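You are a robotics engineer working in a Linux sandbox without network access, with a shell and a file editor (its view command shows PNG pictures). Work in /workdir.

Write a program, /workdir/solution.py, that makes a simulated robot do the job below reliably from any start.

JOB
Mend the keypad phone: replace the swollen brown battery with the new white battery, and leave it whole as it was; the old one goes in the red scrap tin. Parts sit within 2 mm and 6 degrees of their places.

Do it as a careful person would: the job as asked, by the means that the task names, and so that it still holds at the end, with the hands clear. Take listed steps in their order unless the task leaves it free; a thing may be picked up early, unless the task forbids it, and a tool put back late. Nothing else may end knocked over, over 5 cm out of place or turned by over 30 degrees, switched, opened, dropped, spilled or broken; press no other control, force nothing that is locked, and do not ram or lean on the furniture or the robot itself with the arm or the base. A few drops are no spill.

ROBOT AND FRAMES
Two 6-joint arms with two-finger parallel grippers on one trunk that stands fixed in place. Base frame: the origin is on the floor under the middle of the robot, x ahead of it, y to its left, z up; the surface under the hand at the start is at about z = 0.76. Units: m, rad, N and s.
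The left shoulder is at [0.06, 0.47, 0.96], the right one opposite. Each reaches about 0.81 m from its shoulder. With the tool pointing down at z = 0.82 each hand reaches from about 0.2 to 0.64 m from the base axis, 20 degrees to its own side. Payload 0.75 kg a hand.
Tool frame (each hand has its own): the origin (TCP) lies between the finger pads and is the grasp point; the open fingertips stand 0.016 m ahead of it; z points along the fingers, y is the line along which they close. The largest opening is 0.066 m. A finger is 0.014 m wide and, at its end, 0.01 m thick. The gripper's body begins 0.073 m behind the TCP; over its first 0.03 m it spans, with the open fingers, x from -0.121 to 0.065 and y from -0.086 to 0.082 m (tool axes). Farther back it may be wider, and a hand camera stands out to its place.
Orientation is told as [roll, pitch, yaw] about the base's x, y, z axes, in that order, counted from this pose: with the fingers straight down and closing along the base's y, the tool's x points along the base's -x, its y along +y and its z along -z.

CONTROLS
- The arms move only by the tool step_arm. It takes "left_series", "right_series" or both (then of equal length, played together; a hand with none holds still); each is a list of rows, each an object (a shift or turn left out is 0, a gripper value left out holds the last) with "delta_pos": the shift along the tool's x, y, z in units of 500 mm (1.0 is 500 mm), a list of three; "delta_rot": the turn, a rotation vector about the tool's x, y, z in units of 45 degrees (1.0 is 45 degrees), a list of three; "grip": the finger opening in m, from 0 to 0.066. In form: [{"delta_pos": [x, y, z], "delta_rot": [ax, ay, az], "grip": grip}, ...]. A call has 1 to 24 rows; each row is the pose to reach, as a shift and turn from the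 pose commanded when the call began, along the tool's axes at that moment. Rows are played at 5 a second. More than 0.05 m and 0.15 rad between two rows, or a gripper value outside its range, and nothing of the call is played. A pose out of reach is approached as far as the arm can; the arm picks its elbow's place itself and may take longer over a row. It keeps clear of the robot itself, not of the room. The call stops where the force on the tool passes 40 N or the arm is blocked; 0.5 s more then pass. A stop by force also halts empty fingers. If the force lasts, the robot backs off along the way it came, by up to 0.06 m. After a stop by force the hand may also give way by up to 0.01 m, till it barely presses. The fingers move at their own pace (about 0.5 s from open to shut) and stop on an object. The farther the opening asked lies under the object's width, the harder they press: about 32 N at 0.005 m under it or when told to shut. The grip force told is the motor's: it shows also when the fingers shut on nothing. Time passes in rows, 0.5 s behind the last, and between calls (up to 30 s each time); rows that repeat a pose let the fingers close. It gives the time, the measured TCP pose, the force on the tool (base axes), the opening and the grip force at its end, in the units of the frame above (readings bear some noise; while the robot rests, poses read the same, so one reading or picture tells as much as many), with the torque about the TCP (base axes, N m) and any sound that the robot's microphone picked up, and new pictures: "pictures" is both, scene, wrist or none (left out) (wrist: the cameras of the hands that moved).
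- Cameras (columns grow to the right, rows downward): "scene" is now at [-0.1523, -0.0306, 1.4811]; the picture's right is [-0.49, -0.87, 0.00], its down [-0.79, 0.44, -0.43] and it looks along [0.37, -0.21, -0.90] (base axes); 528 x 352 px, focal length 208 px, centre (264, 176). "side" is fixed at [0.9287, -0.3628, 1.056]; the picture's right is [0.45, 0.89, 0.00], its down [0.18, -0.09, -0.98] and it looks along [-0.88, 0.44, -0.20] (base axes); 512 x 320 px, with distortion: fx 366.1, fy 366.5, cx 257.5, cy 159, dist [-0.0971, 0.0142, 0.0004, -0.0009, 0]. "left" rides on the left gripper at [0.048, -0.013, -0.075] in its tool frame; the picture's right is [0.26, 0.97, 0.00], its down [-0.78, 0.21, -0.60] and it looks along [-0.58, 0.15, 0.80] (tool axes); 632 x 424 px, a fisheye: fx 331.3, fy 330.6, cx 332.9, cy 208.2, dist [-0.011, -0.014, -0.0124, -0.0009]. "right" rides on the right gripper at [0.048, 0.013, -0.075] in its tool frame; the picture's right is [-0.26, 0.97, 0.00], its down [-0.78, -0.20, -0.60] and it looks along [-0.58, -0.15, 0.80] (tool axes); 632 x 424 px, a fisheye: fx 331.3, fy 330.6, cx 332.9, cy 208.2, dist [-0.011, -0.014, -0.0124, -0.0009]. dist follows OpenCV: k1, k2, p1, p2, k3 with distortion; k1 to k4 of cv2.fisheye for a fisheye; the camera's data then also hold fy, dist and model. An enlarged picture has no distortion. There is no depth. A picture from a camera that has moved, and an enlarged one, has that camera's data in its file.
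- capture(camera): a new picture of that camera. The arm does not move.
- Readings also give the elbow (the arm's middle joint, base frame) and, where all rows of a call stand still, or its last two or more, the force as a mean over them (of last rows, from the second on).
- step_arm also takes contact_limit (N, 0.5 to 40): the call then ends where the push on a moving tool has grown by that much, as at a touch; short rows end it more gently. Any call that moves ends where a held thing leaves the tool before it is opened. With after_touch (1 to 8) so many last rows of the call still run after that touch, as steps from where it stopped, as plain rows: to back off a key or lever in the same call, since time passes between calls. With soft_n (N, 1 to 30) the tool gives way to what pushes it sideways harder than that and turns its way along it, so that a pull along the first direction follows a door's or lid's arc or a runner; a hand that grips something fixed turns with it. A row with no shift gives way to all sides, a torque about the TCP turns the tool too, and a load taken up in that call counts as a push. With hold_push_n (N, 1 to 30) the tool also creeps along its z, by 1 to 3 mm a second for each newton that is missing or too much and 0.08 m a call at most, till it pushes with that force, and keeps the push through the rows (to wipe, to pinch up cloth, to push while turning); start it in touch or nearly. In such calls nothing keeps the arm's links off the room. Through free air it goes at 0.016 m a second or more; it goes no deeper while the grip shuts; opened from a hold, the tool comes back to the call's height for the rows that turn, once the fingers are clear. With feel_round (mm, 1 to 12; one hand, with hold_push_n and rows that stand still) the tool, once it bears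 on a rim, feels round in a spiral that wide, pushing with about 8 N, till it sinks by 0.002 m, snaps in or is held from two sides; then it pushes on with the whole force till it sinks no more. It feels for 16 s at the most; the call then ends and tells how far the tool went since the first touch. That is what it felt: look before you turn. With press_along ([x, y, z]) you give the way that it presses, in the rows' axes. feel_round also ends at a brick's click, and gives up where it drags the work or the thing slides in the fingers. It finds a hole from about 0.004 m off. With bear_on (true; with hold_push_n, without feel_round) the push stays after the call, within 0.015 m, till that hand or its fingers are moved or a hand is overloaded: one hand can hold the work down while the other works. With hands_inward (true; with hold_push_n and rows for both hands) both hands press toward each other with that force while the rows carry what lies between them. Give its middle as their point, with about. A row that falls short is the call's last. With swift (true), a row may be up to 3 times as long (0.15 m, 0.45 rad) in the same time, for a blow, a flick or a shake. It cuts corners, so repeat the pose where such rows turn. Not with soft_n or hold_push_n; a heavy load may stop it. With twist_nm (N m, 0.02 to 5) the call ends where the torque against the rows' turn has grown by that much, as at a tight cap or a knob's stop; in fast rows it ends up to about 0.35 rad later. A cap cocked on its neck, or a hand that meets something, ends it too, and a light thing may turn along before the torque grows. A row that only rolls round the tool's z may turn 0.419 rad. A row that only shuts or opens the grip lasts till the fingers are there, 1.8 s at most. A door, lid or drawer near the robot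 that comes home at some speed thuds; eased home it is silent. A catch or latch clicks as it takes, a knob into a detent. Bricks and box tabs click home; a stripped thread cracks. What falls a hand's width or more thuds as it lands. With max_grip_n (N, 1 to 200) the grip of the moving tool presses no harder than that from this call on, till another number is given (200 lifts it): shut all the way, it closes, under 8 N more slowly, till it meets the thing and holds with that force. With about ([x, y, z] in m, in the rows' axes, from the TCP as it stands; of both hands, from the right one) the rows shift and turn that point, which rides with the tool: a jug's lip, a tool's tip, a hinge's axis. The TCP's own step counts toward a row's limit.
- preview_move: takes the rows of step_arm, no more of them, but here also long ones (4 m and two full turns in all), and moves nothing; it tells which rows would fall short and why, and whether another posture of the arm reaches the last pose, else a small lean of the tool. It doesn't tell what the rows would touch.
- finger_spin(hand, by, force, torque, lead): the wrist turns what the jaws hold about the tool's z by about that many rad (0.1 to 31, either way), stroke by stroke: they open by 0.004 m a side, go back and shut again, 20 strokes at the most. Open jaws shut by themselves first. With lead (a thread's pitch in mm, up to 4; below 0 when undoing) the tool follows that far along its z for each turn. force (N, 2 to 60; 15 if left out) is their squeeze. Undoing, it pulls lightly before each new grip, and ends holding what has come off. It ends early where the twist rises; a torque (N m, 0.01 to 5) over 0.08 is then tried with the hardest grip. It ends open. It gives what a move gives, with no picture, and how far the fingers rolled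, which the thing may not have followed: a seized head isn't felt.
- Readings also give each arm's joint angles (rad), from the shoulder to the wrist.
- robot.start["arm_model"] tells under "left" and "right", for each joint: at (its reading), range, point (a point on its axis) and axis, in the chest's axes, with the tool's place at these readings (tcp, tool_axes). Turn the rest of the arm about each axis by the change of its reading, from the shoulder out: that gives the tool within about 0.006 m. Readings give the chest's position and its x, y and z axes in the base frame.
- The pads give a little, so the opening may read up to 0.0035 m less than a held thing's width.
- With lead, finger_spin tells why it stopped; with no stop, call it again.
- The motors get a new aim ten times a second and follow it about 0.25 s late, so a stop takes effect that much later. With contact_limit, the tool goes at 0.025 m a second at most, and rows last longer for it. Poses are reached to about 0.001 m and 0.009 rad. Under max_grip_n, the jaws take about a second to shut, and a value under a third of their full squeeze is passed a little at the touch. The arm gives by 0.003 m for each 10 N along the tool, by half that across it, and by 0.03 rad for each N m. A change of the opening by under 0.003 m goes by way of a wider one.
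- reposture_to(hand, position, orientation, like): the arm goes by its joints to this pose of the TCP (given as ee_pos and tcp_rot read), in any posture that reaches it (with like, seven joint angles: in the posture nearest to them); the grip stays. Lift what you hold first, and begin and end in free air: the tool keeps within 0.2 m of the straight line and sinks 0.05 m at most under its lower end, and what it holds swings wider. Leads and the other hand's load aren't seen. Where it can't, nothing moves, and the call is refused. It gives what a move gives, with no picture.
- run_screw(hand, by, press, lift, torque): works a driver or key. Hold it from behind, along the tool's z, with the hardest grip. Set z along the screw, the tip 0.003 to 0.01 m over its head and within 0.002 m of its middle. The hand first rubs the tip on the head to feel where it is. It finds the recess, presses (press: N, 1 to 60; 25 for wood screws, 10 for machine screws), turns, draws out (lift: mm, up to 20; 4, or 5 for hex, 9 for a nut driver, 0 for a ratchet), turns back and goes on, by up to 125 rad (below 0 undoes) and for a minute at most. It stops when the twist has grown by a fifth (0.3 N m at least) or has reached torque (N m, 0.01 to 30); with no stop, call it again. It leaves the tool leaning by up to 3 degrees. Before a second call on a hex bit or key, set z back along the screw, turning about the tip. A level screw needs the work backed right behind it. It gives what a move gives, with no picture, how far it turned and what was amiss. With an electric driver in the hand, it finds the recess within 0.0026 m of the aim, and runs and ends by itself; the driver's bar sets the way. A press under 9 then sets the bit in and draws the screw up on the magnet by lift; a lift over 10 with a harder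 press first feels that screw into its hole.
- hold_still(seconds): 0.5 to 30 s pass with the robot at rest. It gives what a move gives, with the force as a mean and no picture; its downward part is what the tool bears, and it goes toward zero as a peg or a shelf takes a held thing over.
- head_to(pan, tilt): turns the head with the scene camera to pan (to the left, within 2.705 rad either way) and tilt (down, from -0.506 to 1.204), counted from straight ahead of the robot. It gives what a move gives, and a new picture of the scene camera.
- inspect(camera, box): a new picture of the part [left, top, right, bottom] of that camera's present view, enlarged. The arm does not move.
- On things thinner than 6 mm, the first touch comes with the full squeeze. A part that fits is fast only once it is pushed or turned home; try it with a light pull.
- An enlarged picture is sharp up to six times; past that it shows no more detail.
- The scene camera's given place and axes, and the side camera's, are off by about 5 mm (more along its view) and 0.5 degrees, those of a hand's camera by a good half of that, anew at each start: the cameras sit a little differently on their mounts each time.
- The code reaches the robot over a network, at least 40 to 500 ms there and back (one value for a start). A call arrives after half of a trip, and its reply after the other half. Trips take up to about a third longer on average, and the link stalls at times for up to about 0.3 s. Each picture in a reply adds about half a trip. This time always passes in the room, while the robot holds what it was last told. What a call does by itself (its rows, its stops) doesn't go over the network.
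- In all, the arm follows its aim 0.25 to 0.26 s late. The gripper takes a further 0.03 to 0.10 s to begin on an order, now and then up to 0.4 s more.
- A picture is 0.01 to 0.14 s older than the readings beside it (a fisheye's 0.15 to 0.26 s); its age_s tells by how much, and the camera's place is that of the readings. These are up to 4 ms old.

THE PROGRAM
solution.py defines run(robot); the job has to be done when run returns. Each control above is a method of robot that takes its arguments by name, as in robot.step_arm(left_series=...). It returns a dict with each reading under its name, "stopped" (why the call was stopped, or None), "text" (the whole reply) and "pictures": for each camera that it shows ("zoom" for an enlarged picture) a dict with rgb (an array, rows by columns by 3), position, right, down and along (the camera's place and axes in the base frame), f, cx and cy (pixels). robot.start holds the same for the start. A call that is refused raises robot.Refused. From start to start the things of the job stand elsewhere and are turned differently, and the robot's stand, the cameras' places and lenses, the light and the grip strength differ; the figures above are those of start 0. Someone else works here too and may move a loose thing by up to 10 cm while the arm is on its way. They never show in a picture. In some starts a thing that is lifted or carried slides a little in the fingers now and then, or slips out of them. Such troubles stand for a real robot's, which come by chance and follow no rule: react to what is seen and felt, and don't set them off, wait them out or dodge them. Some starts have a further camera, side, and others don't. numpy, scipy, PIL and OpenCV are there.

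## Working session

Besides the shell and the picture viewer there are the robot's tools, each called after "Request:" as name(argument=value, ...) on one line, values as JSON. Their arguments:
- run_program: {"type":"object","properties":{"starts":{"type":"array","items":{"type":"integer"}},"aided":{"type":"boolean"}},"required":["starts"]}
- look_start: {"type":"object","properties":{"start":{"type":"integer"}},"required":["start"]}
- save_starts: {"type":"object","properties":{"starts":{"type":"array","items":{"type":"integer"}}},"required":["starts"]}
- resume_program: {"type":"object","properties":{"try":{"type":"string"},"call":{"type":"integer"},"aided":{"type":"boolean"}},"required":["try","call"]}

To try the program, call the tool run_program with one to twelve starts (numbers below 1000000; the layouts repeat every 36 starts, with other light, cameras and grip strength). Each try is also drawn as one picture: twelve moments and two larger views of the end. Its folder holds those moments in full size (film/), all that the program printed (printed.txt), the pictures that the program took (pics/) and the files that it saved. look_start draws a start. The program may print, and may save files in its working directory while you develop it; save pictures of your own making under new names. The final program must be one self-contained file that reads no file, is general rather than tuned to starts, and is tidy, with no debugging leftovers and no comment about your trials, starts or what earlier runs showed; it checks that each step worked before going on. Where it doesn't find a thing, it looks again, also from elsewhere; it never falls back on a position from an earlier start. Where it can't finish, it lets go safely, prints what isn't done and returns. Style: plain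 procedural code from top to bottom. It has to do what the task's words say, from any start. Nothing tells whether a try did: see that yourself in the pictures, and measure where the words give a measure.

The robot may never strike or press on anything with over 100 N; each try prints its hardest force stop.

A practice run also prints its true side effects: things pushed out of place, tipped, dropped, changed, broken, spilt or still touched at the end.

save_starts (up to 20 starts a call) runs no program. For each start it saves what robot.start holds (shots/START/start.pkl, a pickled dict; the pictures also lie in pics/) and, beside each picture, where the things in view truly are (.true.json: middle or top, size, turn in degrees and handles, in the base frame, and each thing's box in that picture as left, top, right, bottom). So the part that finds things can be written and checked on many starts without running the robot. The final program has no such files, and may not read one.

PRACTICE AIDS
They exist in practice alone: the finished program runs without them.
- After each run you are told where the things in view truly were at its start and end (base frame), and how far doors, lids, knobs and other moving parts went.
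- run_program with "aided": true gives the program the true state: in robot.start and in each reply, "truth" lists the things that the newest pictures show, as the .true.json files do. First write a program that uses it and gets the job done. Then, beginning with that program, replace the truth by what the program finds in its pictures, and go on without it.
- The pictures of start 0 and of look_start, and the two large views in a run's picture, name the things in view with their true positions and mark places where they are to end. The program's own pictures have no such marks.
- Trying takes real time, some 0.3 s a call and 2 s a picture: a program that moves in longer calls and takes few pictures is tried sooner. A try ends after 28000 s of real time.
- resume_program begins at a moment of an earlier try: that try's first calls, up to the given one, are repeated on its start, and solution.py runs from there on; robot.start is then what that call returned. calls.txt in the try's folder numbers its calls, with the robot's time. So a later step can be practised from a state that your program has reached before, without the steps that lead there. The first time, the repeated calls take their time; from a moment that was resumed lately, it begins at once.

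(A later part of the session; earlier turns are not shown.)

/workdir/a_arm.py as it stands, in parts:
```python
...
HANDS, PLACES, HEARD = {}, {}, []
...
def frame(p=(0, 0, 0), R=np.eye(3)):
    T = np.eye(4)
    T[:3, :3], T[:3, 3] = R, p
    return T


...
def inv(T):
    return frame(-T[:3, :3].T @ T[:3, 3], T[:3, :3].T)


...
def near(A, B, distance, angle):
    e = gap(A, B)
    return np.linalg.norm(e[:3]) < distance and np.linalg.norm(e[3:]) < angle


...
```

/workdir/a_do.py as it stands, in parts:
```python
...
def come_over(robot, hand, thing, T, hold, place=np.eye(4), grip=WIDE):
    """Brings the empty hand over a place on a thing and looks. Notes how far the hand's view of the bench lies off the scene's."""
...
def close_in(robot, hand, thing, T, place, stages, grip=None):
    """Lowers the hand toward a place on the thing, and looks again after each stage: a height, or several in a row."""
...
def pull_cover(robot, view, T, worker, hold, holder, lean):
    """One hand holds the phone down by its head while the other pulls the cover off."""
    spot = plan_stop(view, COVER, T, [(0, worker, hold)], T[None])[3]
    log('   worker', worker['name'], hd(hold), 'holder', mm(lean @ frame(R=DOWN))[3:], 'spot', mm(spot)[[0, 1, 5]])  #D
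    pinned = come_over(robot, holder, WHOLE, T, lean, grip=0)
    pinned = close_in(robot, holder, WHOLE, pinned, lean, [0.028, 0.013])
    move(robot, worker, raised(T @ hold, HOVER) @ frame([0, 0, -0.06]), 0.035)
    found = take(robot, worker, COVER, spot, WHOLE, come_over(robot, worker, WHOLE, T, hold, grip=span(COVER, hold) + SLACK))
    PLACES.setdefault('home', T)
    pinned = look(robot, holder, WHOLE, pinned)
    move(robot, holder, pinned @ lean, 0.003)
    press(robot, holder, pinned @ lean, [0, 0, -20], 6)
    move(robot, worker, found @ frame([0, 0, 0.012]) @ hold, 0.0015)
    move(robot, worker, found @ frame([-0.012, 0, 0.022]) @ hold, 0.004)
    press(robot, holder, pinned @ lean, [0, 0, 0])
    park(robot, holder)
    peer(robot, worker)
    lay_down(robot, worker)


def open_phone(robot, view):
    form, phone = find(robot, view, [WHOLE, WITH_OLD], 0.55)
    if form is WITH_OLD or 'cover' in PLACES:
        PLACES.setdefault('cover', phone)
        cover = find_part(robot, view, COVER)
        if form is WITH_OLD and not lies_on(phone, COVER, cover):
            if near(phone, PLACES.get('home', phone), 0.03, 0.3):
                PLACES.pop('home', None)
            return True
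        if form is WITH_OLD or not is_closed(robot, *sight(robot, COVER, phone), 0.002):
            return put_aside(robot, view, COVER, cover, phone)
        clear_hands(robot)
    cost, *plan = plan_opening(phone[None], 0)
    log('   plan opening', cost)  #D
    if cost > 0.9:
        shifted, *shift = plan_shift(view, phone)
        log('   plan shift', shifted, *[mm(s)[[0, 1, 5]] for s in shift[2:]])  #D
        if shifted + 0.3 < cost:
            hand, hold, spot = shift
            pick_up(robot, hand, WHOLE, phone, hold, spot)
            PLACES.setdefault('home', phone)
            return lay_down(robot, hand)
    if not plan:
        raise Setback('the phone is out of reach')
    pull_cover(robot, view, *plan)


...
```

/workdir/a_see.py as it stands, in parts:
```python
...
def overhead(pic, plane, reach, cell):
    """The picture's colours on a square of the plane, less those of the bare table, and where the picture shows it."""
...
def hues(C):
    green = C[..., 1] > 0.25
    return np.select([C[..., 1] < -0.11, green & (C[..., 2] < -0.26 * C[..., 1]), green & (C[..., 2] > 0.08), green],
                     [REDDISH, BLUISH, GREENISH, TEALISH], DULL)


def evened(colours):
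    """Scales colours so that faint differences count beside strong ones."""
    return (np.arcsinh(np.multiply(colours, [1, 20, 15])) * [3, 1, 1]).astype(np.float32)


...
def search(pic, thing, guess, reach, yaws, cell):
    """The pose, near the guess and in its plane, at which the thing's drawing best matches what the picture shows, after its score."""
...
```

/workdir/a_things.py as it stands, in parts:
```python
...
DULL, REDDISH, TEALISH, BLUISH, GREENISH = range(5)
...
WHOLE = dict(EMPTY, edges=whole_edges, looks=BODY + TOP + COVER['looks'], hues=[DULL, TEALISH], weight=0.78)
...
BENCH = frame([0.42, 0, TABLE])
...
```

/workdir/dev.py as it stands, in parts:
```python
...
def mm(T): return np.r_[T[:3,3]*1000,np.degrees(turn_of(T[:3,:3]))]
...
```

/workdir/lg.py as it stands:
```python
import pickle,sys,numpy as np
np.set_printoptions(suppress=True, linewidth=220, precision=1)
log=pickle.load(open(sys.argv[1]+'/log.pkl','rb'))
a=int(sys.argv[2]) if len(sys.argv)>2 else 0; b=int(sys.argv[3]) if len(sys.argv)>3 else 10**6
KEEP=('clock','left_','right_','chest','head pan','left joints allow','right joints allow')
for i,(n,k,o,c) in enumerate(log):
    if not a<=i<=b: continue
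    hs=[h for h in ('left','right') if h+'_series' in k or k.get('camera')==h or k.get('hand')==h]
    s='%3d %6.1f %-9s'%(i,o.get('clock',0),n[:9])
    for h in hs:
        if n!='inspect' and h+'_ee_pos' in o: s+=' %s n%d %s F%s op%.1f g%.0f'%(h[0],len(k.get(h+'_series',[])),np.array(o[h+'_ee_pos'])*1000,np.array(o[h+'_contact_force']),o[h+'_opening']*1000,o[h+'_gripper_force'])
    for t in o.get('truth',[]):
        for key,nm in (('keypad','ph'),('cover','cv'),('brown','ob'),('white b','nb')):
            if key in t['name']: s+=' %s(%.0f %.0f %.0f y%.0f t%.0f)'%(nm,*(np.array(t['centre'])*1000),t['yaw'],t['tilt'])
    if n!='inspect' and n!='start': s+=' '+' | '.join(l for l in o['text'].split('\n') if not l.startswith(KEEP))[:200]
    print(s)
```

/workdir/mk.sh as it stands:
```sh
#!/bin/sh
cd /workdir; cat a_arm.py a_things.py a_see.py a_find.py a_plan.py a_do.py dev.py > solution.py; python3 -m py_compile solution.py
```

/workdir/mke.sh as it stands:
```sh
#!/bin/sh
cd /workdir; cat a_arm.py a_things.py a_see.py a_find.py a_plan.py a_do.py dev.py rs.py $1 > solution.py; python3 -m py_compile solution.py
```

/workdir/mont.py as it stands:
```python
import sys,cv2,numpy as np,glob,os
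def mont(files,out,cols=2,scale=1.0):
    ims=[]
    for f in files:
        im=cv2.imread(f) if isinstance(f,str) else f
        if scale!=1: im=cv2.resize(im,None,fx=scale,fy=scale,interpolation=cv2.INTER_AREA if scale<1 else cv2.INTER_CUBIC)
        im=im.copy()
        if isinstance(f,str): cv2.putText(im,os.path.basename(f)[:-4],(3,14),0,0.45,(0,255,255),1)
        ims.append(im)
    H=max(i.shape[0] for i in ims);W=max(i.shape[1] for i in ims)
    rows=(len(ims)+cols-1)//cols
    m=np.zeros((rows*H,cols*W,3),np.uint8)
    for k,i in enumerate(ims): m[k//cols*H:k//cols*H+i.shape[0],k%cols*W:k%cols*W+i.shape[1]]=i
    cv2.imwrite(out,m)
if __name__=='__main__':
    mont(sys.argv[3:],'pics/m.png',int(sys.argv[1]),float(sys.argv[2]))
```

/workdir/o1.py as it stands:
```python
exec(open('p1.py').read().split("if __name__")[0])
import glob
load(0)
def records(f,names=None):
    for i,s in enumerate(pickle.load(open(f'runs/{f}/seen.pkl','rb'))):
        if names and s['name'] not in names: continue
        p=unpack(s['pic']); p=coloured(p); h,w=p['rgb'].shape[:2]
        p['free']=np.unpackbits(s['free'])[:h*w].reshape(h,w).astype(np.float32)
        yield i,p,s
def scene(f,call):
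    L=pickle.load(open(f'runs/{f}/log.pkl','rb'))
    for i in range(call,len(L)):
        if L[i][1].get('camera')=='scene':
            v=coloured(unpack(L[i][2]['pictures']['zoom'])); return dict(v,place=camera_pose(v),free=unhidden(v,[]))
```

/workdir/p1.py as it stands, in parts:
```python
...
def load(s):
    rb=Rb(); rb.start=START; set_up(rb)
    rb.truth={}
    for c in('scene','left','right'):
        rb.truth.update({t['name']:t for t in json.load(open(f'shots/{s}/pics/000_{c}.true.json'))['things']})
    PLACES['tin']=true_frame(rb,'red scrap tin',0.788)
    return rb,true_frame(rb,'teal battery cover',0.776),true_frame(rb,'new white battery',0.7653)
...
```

```bash
cd /workdir; python3 mont.py 3 0.7 runs/035_start9/seen000.jpg runs/035_start9/seen006.jpg runs/035_start9/seen007.jpg; sed -n 63,80p runs/035_start9/out.txt | grep -v " 0.02 \|spy \|truth [rnts]\|close " | cut -c1-140
```

```text
   plan opening 0.536
   worker left F+0.45 holder [ -9.74  36.37 -57.94] spot [275.   45.   79.5]
   seen 7 call 49 WHOLE 0.849 d [ 7.06 -8.17  8.29  0.73  1.59 -0.51]
   seen 8 call 51 WHOLE 0.743 d [ 0.03  0.73 -1.35  0.6   0.14 -0.37]
   seen 9 call 51 WHOLE 0.97 d [ 2.27  1.47 -0.41  0.8   1.79 -0.65]
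   seen 10 call 53 WHOLE 0.859 d [ 1.21 -0.22 -0.3   0.19 -0.   -0.2 ]
   seen 11 call 58 WHOLE 0.924 d [ 5.44 -1.33 -2.56 -0.03  1.65  0.6 ]
   seen 12 call 60 WHOLE 0.979 d [-0.16 -0.82 -0.21  0.17 -0.44  0.03]
   seen 13 call 62 WHOLE 0.974 d [-0.16 -0.4  -0.92  0.1  -0.13 -0.09]
   seen 14 call 64 WHOLE 0.95 d [ 0.95  0.61  0.28  0.42 -0.47  0.26]
```

View /workdir/pics/m.png

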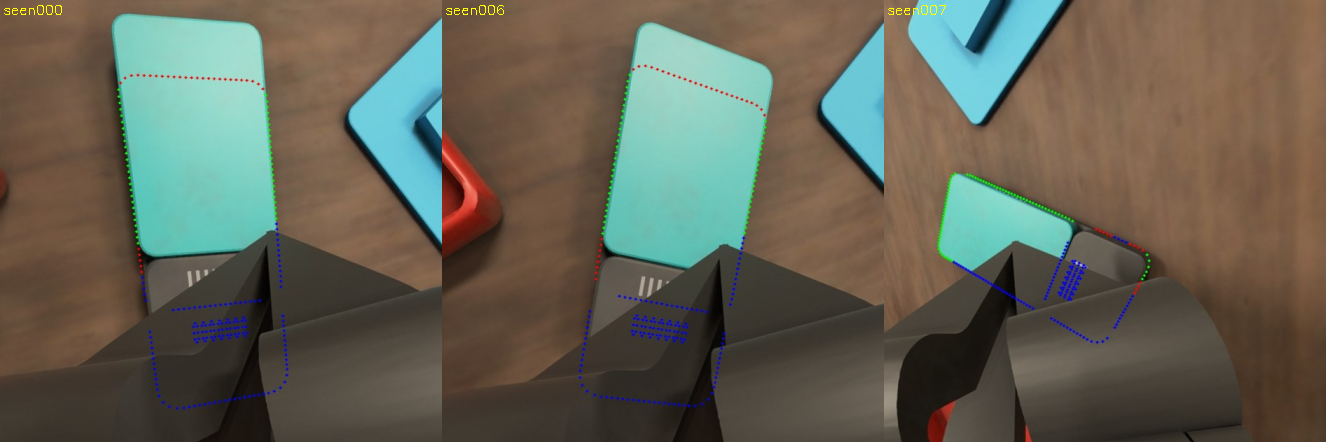

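```bash
cd /workdir; export OMP_NUM_THREADS=1; cat > v7.py <<'E'
exec(open('o1.py').read())
log=lambda *a:None
# cover colour percentiles in hand views with good fits, and other green things in scene views
rows=[]
for f in sorted(os.listdir('runs')):
    if f[:3] not in('034','035'): continue
    o=[]
    for i,p,s in records(f,('WHOLE','COVER')):
        if s['share']<0.9 or i%3: continue
        C,shown=overhead(p,s['T'],0.06,0.002); n=len(C)//2
        m=np.zeros_like(shown); m[n-10:n+11,n-17:n+18]=1; v=C[m&shown]
        if len(v)>50: o.append([np.percentile(v[:,1],3),np.percentile(v[:,2],97),np.percentile(v[:,2]/v[:,1],3),np.percentile(v[:,2]/v[:,1],97),(hues(v)!=TEALISH).mean()])
    o=np.array(o); print(f,len(o),'min g/r %.2f max g/b %.2f ratio %.2f..%.2f gated max %.2f'%(o[:,0].min(),o[:,1].max(),o[:,2].min(),o[:,3].max(),o[:,4].max()),end=' | ')
    view=scene(f,0); C,shown=overhead(view,BENCH,0.3,0.003); H=hues(C)
    for k in(GREENISH,BLUISH,TEALISH):
        v=C[cv2.erode((H==k).astype(np.uint8),np.ones((3,3)))>0]
        print(k,np.median(v,0) if len(v) else None,end=' ')
    print()
E
sed -i '1i import os' v7.py; python3 v7.py
```

```text
034_start12 7 min g/r 0.33 max g/b -0.06 ratio -0.24..-0.13 gated max 0.00 | 4 [-0.11  0.45  0.13] 3 [ 0.57  0.51 -0.19] 2 [ 0.39  0.56 -0.09] 
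034_start2 8 min g/r 0.29 max g/b -0.04 ratio -0.24..-0.09 gated max 0.00 | 4 [-0.09  0.44  0.13] 3 [ 0.58  0.52 -0.19] 2 [ 0.47  0.55 -0.09] 
034_start3 7 min g/r 0.32 max g/b -0.05 ratio -0.23..-0.10 gated max 0.00 | 4 [-0.09  0.39  0.12] 3 [ 0.58  0.43 -0.16] 2 [ 0.46  0.44 -0.08] 
034_start4 15 min g/r 0.28 max g/b -0.05 ratio -0.26..-0.11 gated max 0.03 | 4 [-0.07  0.44  0.13] 3 [ 0.6   0.52 -0.19] 2 [ 0.46  0.55 -0.09] 
035_start10 10 min g/r 0.23 max g/b -0.02 ratio -0.32..-0.06 gated max 0.48 | 4 [-0.08  0.44  0.13] 3 [ 0.58  0.5  -0.18] 2 [ 0.46  0.54 -0.09] 
035_start11 8 min g/r 0.27 max g/b -0.04 ratio -0.25..-0.08 gated max 0.01 | 4 [-0.08  0.44  0.13] 3 [ 0.59  0.52 -0.19] 2 [ 0.45  0.55 -0.09] 
035_start14 11 min g/r 0.31 max g/b -0.05 ratio -0.22..-0.11 gated max 0.00 | 4 [-0.09  0.41  0.13] 3 [ 0.57  0.43 -0.15] 2 [ 0.46  0.47 -0.08] 
035_start15 7 min g/r 0.33 max g/b -0.05 ratio -0.27..-0.11 gated max 0.06 | 4 [-0.06  0.44  0.12] 3 [ 0.62  0.51 -0.18] 2 [ 0.5   0.54 -0.09] 
035_start16 11 min g/r 0.26 max g/b -0.04 ratio -0.30..-0.10 gated max 0.20 | 4 [-0.08  0.45  0.13] 3 [ 0.61  0.51 -0.2 ] 2 [ 0.47  0.55 -0.09] 
035_start7 7 min g/r 0.22 max g/b -0.04 ratio -0.30..-0.09 gated max 0.16 | 4 [-0.07  0.43  0.13] 3 [ 0.61  0.51 -0.19] 2 [ 0.46  0.54 -0.09] 
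035_start8 9 min g/r 0.37 max g/b -0.05 ratio -0.19..-0.11 gated max 0.00 | 4 [-0.07  0.44  0.13] 3 [ 0.61  0.52 -0.19] 2 [ 0.49  0.54 -0.09] 
035_start9 14 min g/r 0.30 max g/b -0.02 ratio -0.25..-0.06 gated max 0.01 | 4 [-0.1   0.45  0.13] 3 [ 0.59  0.53 -0.2 ] 2 [ 0.45  0.56 -0.09] 
```

```bash
cd /workdir; export OMP_NUM_THREADS=1; cat > v8.py <<'E'
exec(open('o1.py').read())
ims=[]
for i,p,s in records('035_start9'):
    if i not in(0,6): continue
    g=s['guess']; sc,T=search(p,WHOLE,g,0.035,np.radians(np.arange(-15,16,3)),0.001); print(i,sc,mm(inv(g)@T))
    for dx in(-5,0,5,10): 
        sc,T=search(p,WHOLE,g@frame([dx/1000,-0.01,0]),0.004,[0],0.001); print('  ',dx,sc,mm(inv(g)@T)[:2])
    C,shown=overhead(p,g,0.13,0.001); H=hues(C)
    E=evened(C)
    ims+=[np.clip(E*40+128,0,255).astype(np.uint8),np.array([[90,90,90],[255,0,0],[0,255,255],[0,0,255],[0,255,0]],np.uint8)[H]*shown[...,None].astype(np.uint8)]
    if i==6: break
cv2.imwrite('pics/m.png',np.hstack(ims)[...,::-1])
E
python3 v8.py
```

```text
0 0.6954907 [33.3  -8.99  0.    0.    0.    0.  ]
   -5 0.56846553 [ -1.7  -10.08]
   0 0.57079285 [ -0.7  -10.08]
   5 0.5629425 [  1.3  -10.08]
   10 0.57513887 [13.3  -9.08]
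6 0.7227346 [33.3  -7.17  0.    0.    0.    0.  ]
   -5 0.5052869 [-2.7  -7.25]
   0 0.56632155 [ 2.3  -7.25]
   5 0.56997025 [ 2.3  -7.25]
   10 0.53766066 [ 7.3  -7.25]
```

View /workdir/pics/m.png

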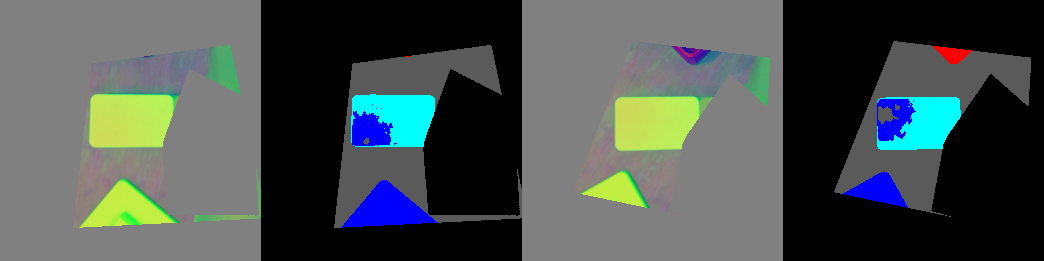

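```bash
cd /workdir; export OMP_NUM_THREADS=1; python3 - <<'E'
def sub(f,a,b,n=1):
    s=open(f).read(); assert s.count(a)==n,(f,a,s.count(a)); open(f,'w').write(s.replace(a,b))
sub('a_see.py','''    green = C[..., 1] > 0.25
    return np.select([C[..., 1] < -0.11, green & (C[..., 2] < -0.26 * C[..., 1]), green & (C[..., 2] > 0.08), green],''','''    green = C[..., 1] > 0.2
    return np.select([C[..., 1] < -0.11, green & (C[..., 2] < -0.08 - 0.1 * C[..., 1]), green & (C[..., 2] > 0.07), green],''')
sub('a_do.py','''    pinned = come_over(robot, holder, WHOLE, T, lean, grip=0)
    pinned = close_in(robot, holder, WHOLE, pinned, lean, [0.028, 0.013])''','''    pinned = close_in(robot, holder, WHOLE, come_over(robot, holder, WHOLE, T, lean), lean, [0.028, 0.013], 0)''')
sub('a_do.py',"if near(phone, PLACES.get('home', phone), 0.03, 0.3):","if near(phone, PLACES.get('home', phone), 0.02, 0.2):")
E
python3 v7.py | cut -c1-75; python3 v8.py; cat v3.py
```

```text
034_start12 7 min g/r 0.33 max g/b -0.06 ratio -0.24..-0.13 gated max 0.00 
034_start2 8 min g/r 0.29 max g/b -0.04 ratio -0.24..-0.09 gated max 0.00 |
034_start3 7 min g/r 0.32 max g/b -0.05 ratio -0.23..-0.10 gated max 0.00 |
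034_start4 15 min g/r 0.28 max g/b -0.05 ratio -0.26..-0.11 gated max 0.00 
035_start10 10 min g/r 0.23 max g/b -0.02 ratio -0.32..-0.06 gated max 0.00
035_start11 8 min g/r 0.27 max g/b -0.04 ratio -0.25..-0.08 gated max 0.00 
035_start14 11 min g/r 0.31 max g/b -0.05 ratio -0.22..-0.11 gated max 0.00
035_start15 7 min g/r 0.33 max g/b -0.05 ratio -0.27..-0.11 gated max 0.00 
035_start16 11 min g/r 0.26 max g/b -0.04 ratio -0.30..-0.10 gated max 0.00
035_start7 7 min g/r 0.22 max g/b -0.04 ratio -0.30..-0.09 gated max 0.00 |
035_start8 9 min g/r 0.37 max g/b -0.05 ratio -0.19..-0.11 gated max 0.00 |
035_start9 14 min g/r 0.30 max g/b -0.02 ratio -0.25..-0.06 gated max 0.00 
0 0.87609935 [-0.7  -8.99  0.    0.    0.    0.  ]
   -5 0.8489055 [-1.7  -9.08]
   0 0.85208076 [-0.7  -9.08]
   5 0.8240104 [ 1.3  -9.08]
   10 0.704776 [ 6.3  -9.08]
6 0.86522496 [ 2.3  -7.17  0.    0.    0.    0.  ]
   -5 0.7729101 [-2.7  -7.25]
   0 0.853503 [ 2.3  -7.25]
   5 0.85292804 [ 2.3  -7.25]
   10 0.75559664 [ 7.3  -7.25]
exec(open('v2.py').read().split("if __name__")[0])
seenk=set(); W=[]
for i,v in enumerate(V):
    k=(v['run'][4:],state(v['T']))
    if k not in seenk or i in(51,57,74): seenk.add(k); W.append((i,v))
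for i,v in W[int(sys.argv[1])::2]:
    view=view_of(v); T=v['T']; P=tf(T['ph'],0.776,-0.0187)
    R=[spy(view,f,BENCH,0.28) for f in(WHOLE,EMPTY,WITH_OLD,WITH_NEW)]
    N=[spy(view,f,BENCH,0.28) for f in(TIN,COVER,NEW)]; N+=[spy(view,OLD,P,0.03),spy(view,OLD,N[0][1],0.04)]
    print('%3d %-12s %3d %-3s |'%(i,v['run'],v['call'],state(T)),' '.join('%.2f %s'%(s,err(X,P)) for s,X in R),'|',' '.join('%.2f %s'%(s,err(X,tf(T[k],0))[:3] if k in T else '  -') for (s,X),k in zip(N,('tin','cv','nb','ob','ob'))),flush=True)
```

```bash
cd /workdir; export OMP_NUM_THREADS=1; a=$(grep -n "scrap_old_battery call 78" runs/035_start16/out.txt | cut -d: -f1); sed -n "$a,+36p" runs/035_start16/out.txt | grep -v "spy\|truth [btn]" | cut -c1-150 | tail -22; python3 lg.py runs/035_start16 88 106 | cut -c1-200
```

```text
      truth swollen brown battery [0.446, -0.026, 0.77] 81.0 0
      truth red scrap tin [0.346, -0.158, 0.774] 1.0 0
   plan old battery stop 2.279 right n-0.30 [320.   -30.    80.78] direct 2.08 right n-0.15
   seen 17 call 82 WITH_OLD 0.934 d [ 0.73 -2.98  3.26  2.21  0.66 -2.93]
   seen 18 call 84 WITH_OLD 0.797 d [-0.2  -1.06  0.22  0.19  0.17  0.07]
   seen 19 call 84 WITH_OLD 0.792 d [-0.21 -1.07  0.24  0.26  0.19  0.08]
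   close right 0.028 [-1.48 -1.02 -1.16 -0.06  0.05 -0.14]
   seen 20 call 86 WITH_OLD 0.749 d [ 0.3  -0.87 -0.3   0.12 -0.02  0.06]
   seen 21 call 86 WITH_OLD 0.749 d [ 0.3  -0.88 -0.3   0.17 -0.02  0.07]
   close right 0.014 [-1.95 -0.69 -2.41 -0.15  0.11 -0.13]
   seen 22 call 88 WITH_OLD 0.697 d [ 0.54  0.1  -0.32 -0.02 -0.1   0.08]
   seen 23 call 88 WITH_OLD 0.689 d [ 0.55  0.1  -0.33 -0.04 -0.11  0.08]
   close right 0 [ 0.43 -1.11 -0.42 -0.01  0.09 -0.11]
   seen 24 call 91 OLD 0.9 d [ 1.27 -0.    0.47 -0.7  -0.85 -0.17]
   seen 25 call 93 OLD 0.821 d [ 3.08 -0.71 -2.37 -0.96  2.48 -0.77]
   seen 26 call 93 TIN 0.948 d [ 1.28  1.08 -1.18  0.28  4.55 -2.43]
   seen 27 call 95 OLD 0.849 d [-0.24  0.23  0.37 -0.5   0.21 -0.15]
   seen 28 call 95 TIN 0.872 d [ 0.87  1.28 -0.05 -0.37 -0.3   0.35]
   close right 0.025 [-1.85 -2.62 -1.62 -0.15  0.17 -0.48]
   lags [-0.59  0.28  0.81  0.03  1.34  5.67] height 0.701
scrap_old_battery call 102
      truth swollen brown battery [0.35, -0.162, 0.767] 92.0 0
 88    0.0 inspect   ph(448 -7 768 y-9 t0) nb(349 199 763 y77 t0) cv(518 -131 764 y-7 t0) ob(446 -26 770 y-9 t0)
 89  197.1 step_arm  r n3 [447.4 -32.7 788.4] F[-2.3 -0.6 -0.5] op33.2 g16 ph(449 -7 768 y-9 t0) nb(349 199 763 y77 t0) cv(518 -131 764 y-7 t0) ob(446 -26 770 y-9 t0) 
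 90  199.9 step_arm  r n10 [446.1 -31.6 802.3] F[ 3.   3.3 -1.8] op33.2 g16 ph(448 -8 768 y-9 t0) nb(349 199 763 y77 t0) cv(518 -131 764 y-7 t0) ob(445 -27 786 y-9 t1) 
 91    0.0 inspect   ph(448 -8 768 y-9 t0) nb(349 199 763 y77 t0) cv(518 -131 764 y-7 t0) ob(445 -27 786 y-9 t1)
 92  204.1 step_arm  r n14 [ 347.8 -162.9  823.4] F[ 1.7  1.9 -1. ] op33.2 g16 ph(448 -8 768 y-9 t0) nb(349 199 763 y77 t0) cv(518 -131 764 y-7 t0) ob(346 -159 807 y3 t2) 
 93    0.0 inspect   ph(448 -8 768 y-9 t0) nb(349 199 763 y77 t0) cv(518 -131 764 y-7 t0) ob(346 -159 807 y3 t2)
 94  207.2 step_arm  r n6 [ 347.7 -166.9  808.2] F[ 3.1  1.5 -1.2] op33.2 g16 ph(448 -8 768 y-9 t0) nb(349 199 763 y77 t0) cv(518 -131 764 y-7 t0) ob(345 -163 792 y2 t5) 
 95    0.0 inspect   ph(448 -8 768 y-9 t0) nb(349 199 763 y77 t0) cv(518 -131 764 y-7 t0) ob(345 -163 792 y2 t5)
 96  209.5 step_arm  r n4 [ 345.8 -169.6  803.4] F[-2.6 -1.8 -2.2] op33.2 g16 ph(448 -8 768 y-9 t0) nb(349 199 763 y77 t0) cv(518 -131 764 y-7 t0) ob(344 -164 786 y2 t5) 
 97  211.1 step_arm  r n4 [ 347.3 -168.7  798.9] F[-0.3 -0.6 -1.5] op33.2 g16 ph(448 -8 768 y-9 t0) nb(349 199 763 y77 t0) cv(518 -131 764 y-7 t0) ob(345 -164 783 y2 t5) 
 98  212.7 step_arm  r n4 [ 347.9 -168.4  793.9] F[-0.1 -0.4 -0.8] op33.2 g16 ph(448 -8 768 y-9 t0) nb(349 199 763 y77 t0) cv(518 -131 764 y-7 t0) ob(346 -163 778 y2 t4) 
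 99  214.3 step_arm  r n4 [ 347.3 -168.4  789. ] F[ 1.4  1.1 -1.4] op33.2 g16 ph(448 -8 768 y-9 t0) nb(349 199 763 y77 t0) cv(518 -131 764 y-7 t0) ob(345 -164 772 y2 t4) 
100  215.9 step_arm  r n4 [ 348.5 -169.   784.6] F[-1.5 -2.   1.1] op33.2 g16 ph(448 -8 768 y-9 t0) nb(349 199 763 y77 t0) cv(518 -131 764 y-7 t0) ob(345 -164 769 y2 t4) 
101  217.7 step_arm  r n5 [ 348.3 -166.7  785.5] F[-4.  -3.6  4.6] op33.2 g16 ph(448 -8 768 y-9 t0) nb(349 199 763 y77 t0) cv(518 -131 764 y-7 t0) ob(347 -162 768 y2 t4) 
102  219.3 step_arm  r n3 [ 350.1 -167.2  784.1] F[-1.4 -1.7  0. ] op44.0 g0 ph(448 -8 768 y-9 t0) nb(349 199 763 y77 t0) cv(518 -131 764 y-7 t0) ob(350 -162 767 y2 t0) 
103  221.5 step_arm  r n7 [ 356.  -176.3  841.2] F[-0.5 -0.6 -1. ] op44.0 g0 ph(448 -8 768 y-9 t0) nb(349 199 763 y77 t0) cv(518 -131 764 y-7 t0) ob(350 -162 767 y2 t0) 
104  225.6 step_arm  r n16 [ 299.7 -360.5  981. ] F[-2.1 -1.2  0.8] op65.9 g0 ph(448 -8 768 y-9 t0) nb(349 199 763 y77 t0) cv(518 -131 764 y-7 t0) ob(350 -162 767 y2 t0) 
105  226.6 reposture r n0 [ 298.3 -360.2  977.3] F[-4.  -2.6 -3.2] op65.9 g0 ph(448 -8 768 y-9 t0) nb(349 199 763 y77 t0) cv(518 -131 764 y-7 t0) ob(350 -162 767 y2 t0) 
106  227.9 head_to   ph(448 -8 768 y-9 t0) nb(349 199 763 y77 t0) cv(518 -131 764 y-7 t0) ob(350 -162 767 y2 t0) 
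```

```bash
cd /workdir; ./mk.sh; cat > ev.py <<'E'
import pickle,sys,numpy as np,glob,os
np.set_printoptions(suppress=True,precision=1)
for f in sys.argv[1:]:
    L=pickle.load(open(f'runs/{f}/log.pkl','rb')); T={}; T0={}; snd=[]; F=0
    for n,k,o,c in L:
        for t in o.get('truth',[]): T[t['name']]=t; T0.setdefault(t['name'],t)
        if o.get('heard'): snd.append(str(o['heard']))
        for h in('left','right'):
            if h+'_contact_force' in o: F=max(F,np.linalg.norm(o[h+'_contact_force']))
    p=T['black keypad phone']; a=np.radians(p['yaw']+90); R=np.array([[np.cos(a),np.sin(a)],[-np.sin(a),np.cos(a)]])
    def rel(n,x0,z0):
        t=T[n]; d=(np.array(t['centre'])-p['centre'])*1000; return '%s y%d t%d'%(np.r_[R@d[:2]-[x0,0],d[2]-z0],(t['yaw']-p['yaw']+180)%360-180,t['tilt'])
    def mv(n): return '%.0fmm/%d'%(np.linalg.norm(np.subtract(T[n]['centre'],T0[n]['centre']))*1000,(T[n]['yaw']-T0[n]['yaw']+180)%360-180)
    print(f,'bat',rel('new white battery',-19.9,2),'cov',rel('teal battery cover',-18.7,4),'old %.0f'%(1000*np.linalg.norm(np.subtract(T['swollen brown battery']['centre'],T['red scrap tin']['centre'])[:2])),'ph',mv('black keypad phone'),'tin',mv('red scrap tin'),'rest',mv('battery rest'),'F%.0f'%F,''.join(s[0] for s in snd),len(L))
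E
python3 ev.py $(cd runs; ls -d 035*)
```

```text
035_start10 bat [-1.   0.1  0. ] y0 t0 cov [-0.3 -0.5  0. ] y0 t0 old 4 ph 3mm/-3 tin 4mm/0 rest 0mm/0 F28 ps 238
035_start11 bat [ 0.6 -0.3  0. ] y0 t0 cov [0.3 0.1 0. ] y1 t0 old 3 ph 15mm/-21 tin 0mm/0 rest 0mm/0 F32 ps 227
035_start14 bat [0.1 0.3 0. ] y-1 t0 cov [0.3 0.2 0. ] y-1 t0 old 4 ph 1mm/0 tin 0mm/0 rest 0mm/0 F30 ps 281
035_start15 bat [-0.  -0.2  0. ] y0 t0 cov [-0.3 -0.5  0. ] y0 t0 old 4 ph 2mm/0 tin 5mm/-1 rest 0mm/0 F28 ps 170
035_start16 bat [-0.1  0.   0. ] y0 t0 cov [0.1 0.2 0. ] y0 t0 old 7 ph 5mm/3 tin 7mm/0 rest 0mm/0 F25 ps 279
035_start7 bat [-1.3 -0.7  0. ] y0 t0 cov [-0.4  0.   0. ] y0 t0 old 4 ph 4mm/-2 tin 1mm/0 rest 1mm/-1 F29 ps 172
035_start8 bat [0.2 0.8 0. ] y0 t0 cov [0.3 0.4 0. ] y0 t0 old 6 ph 5mm/0 tin 1mm/0 rest 0mm/0 F27 psps 267
035_start9 bat [-0.5  0.1  0. ] y0 t0 cov [0.3 0.5 0. ] y0 t0 old 3 ph 2mm/0 tin 1mm/0 rest 7mm/5 F28 ps 266
```

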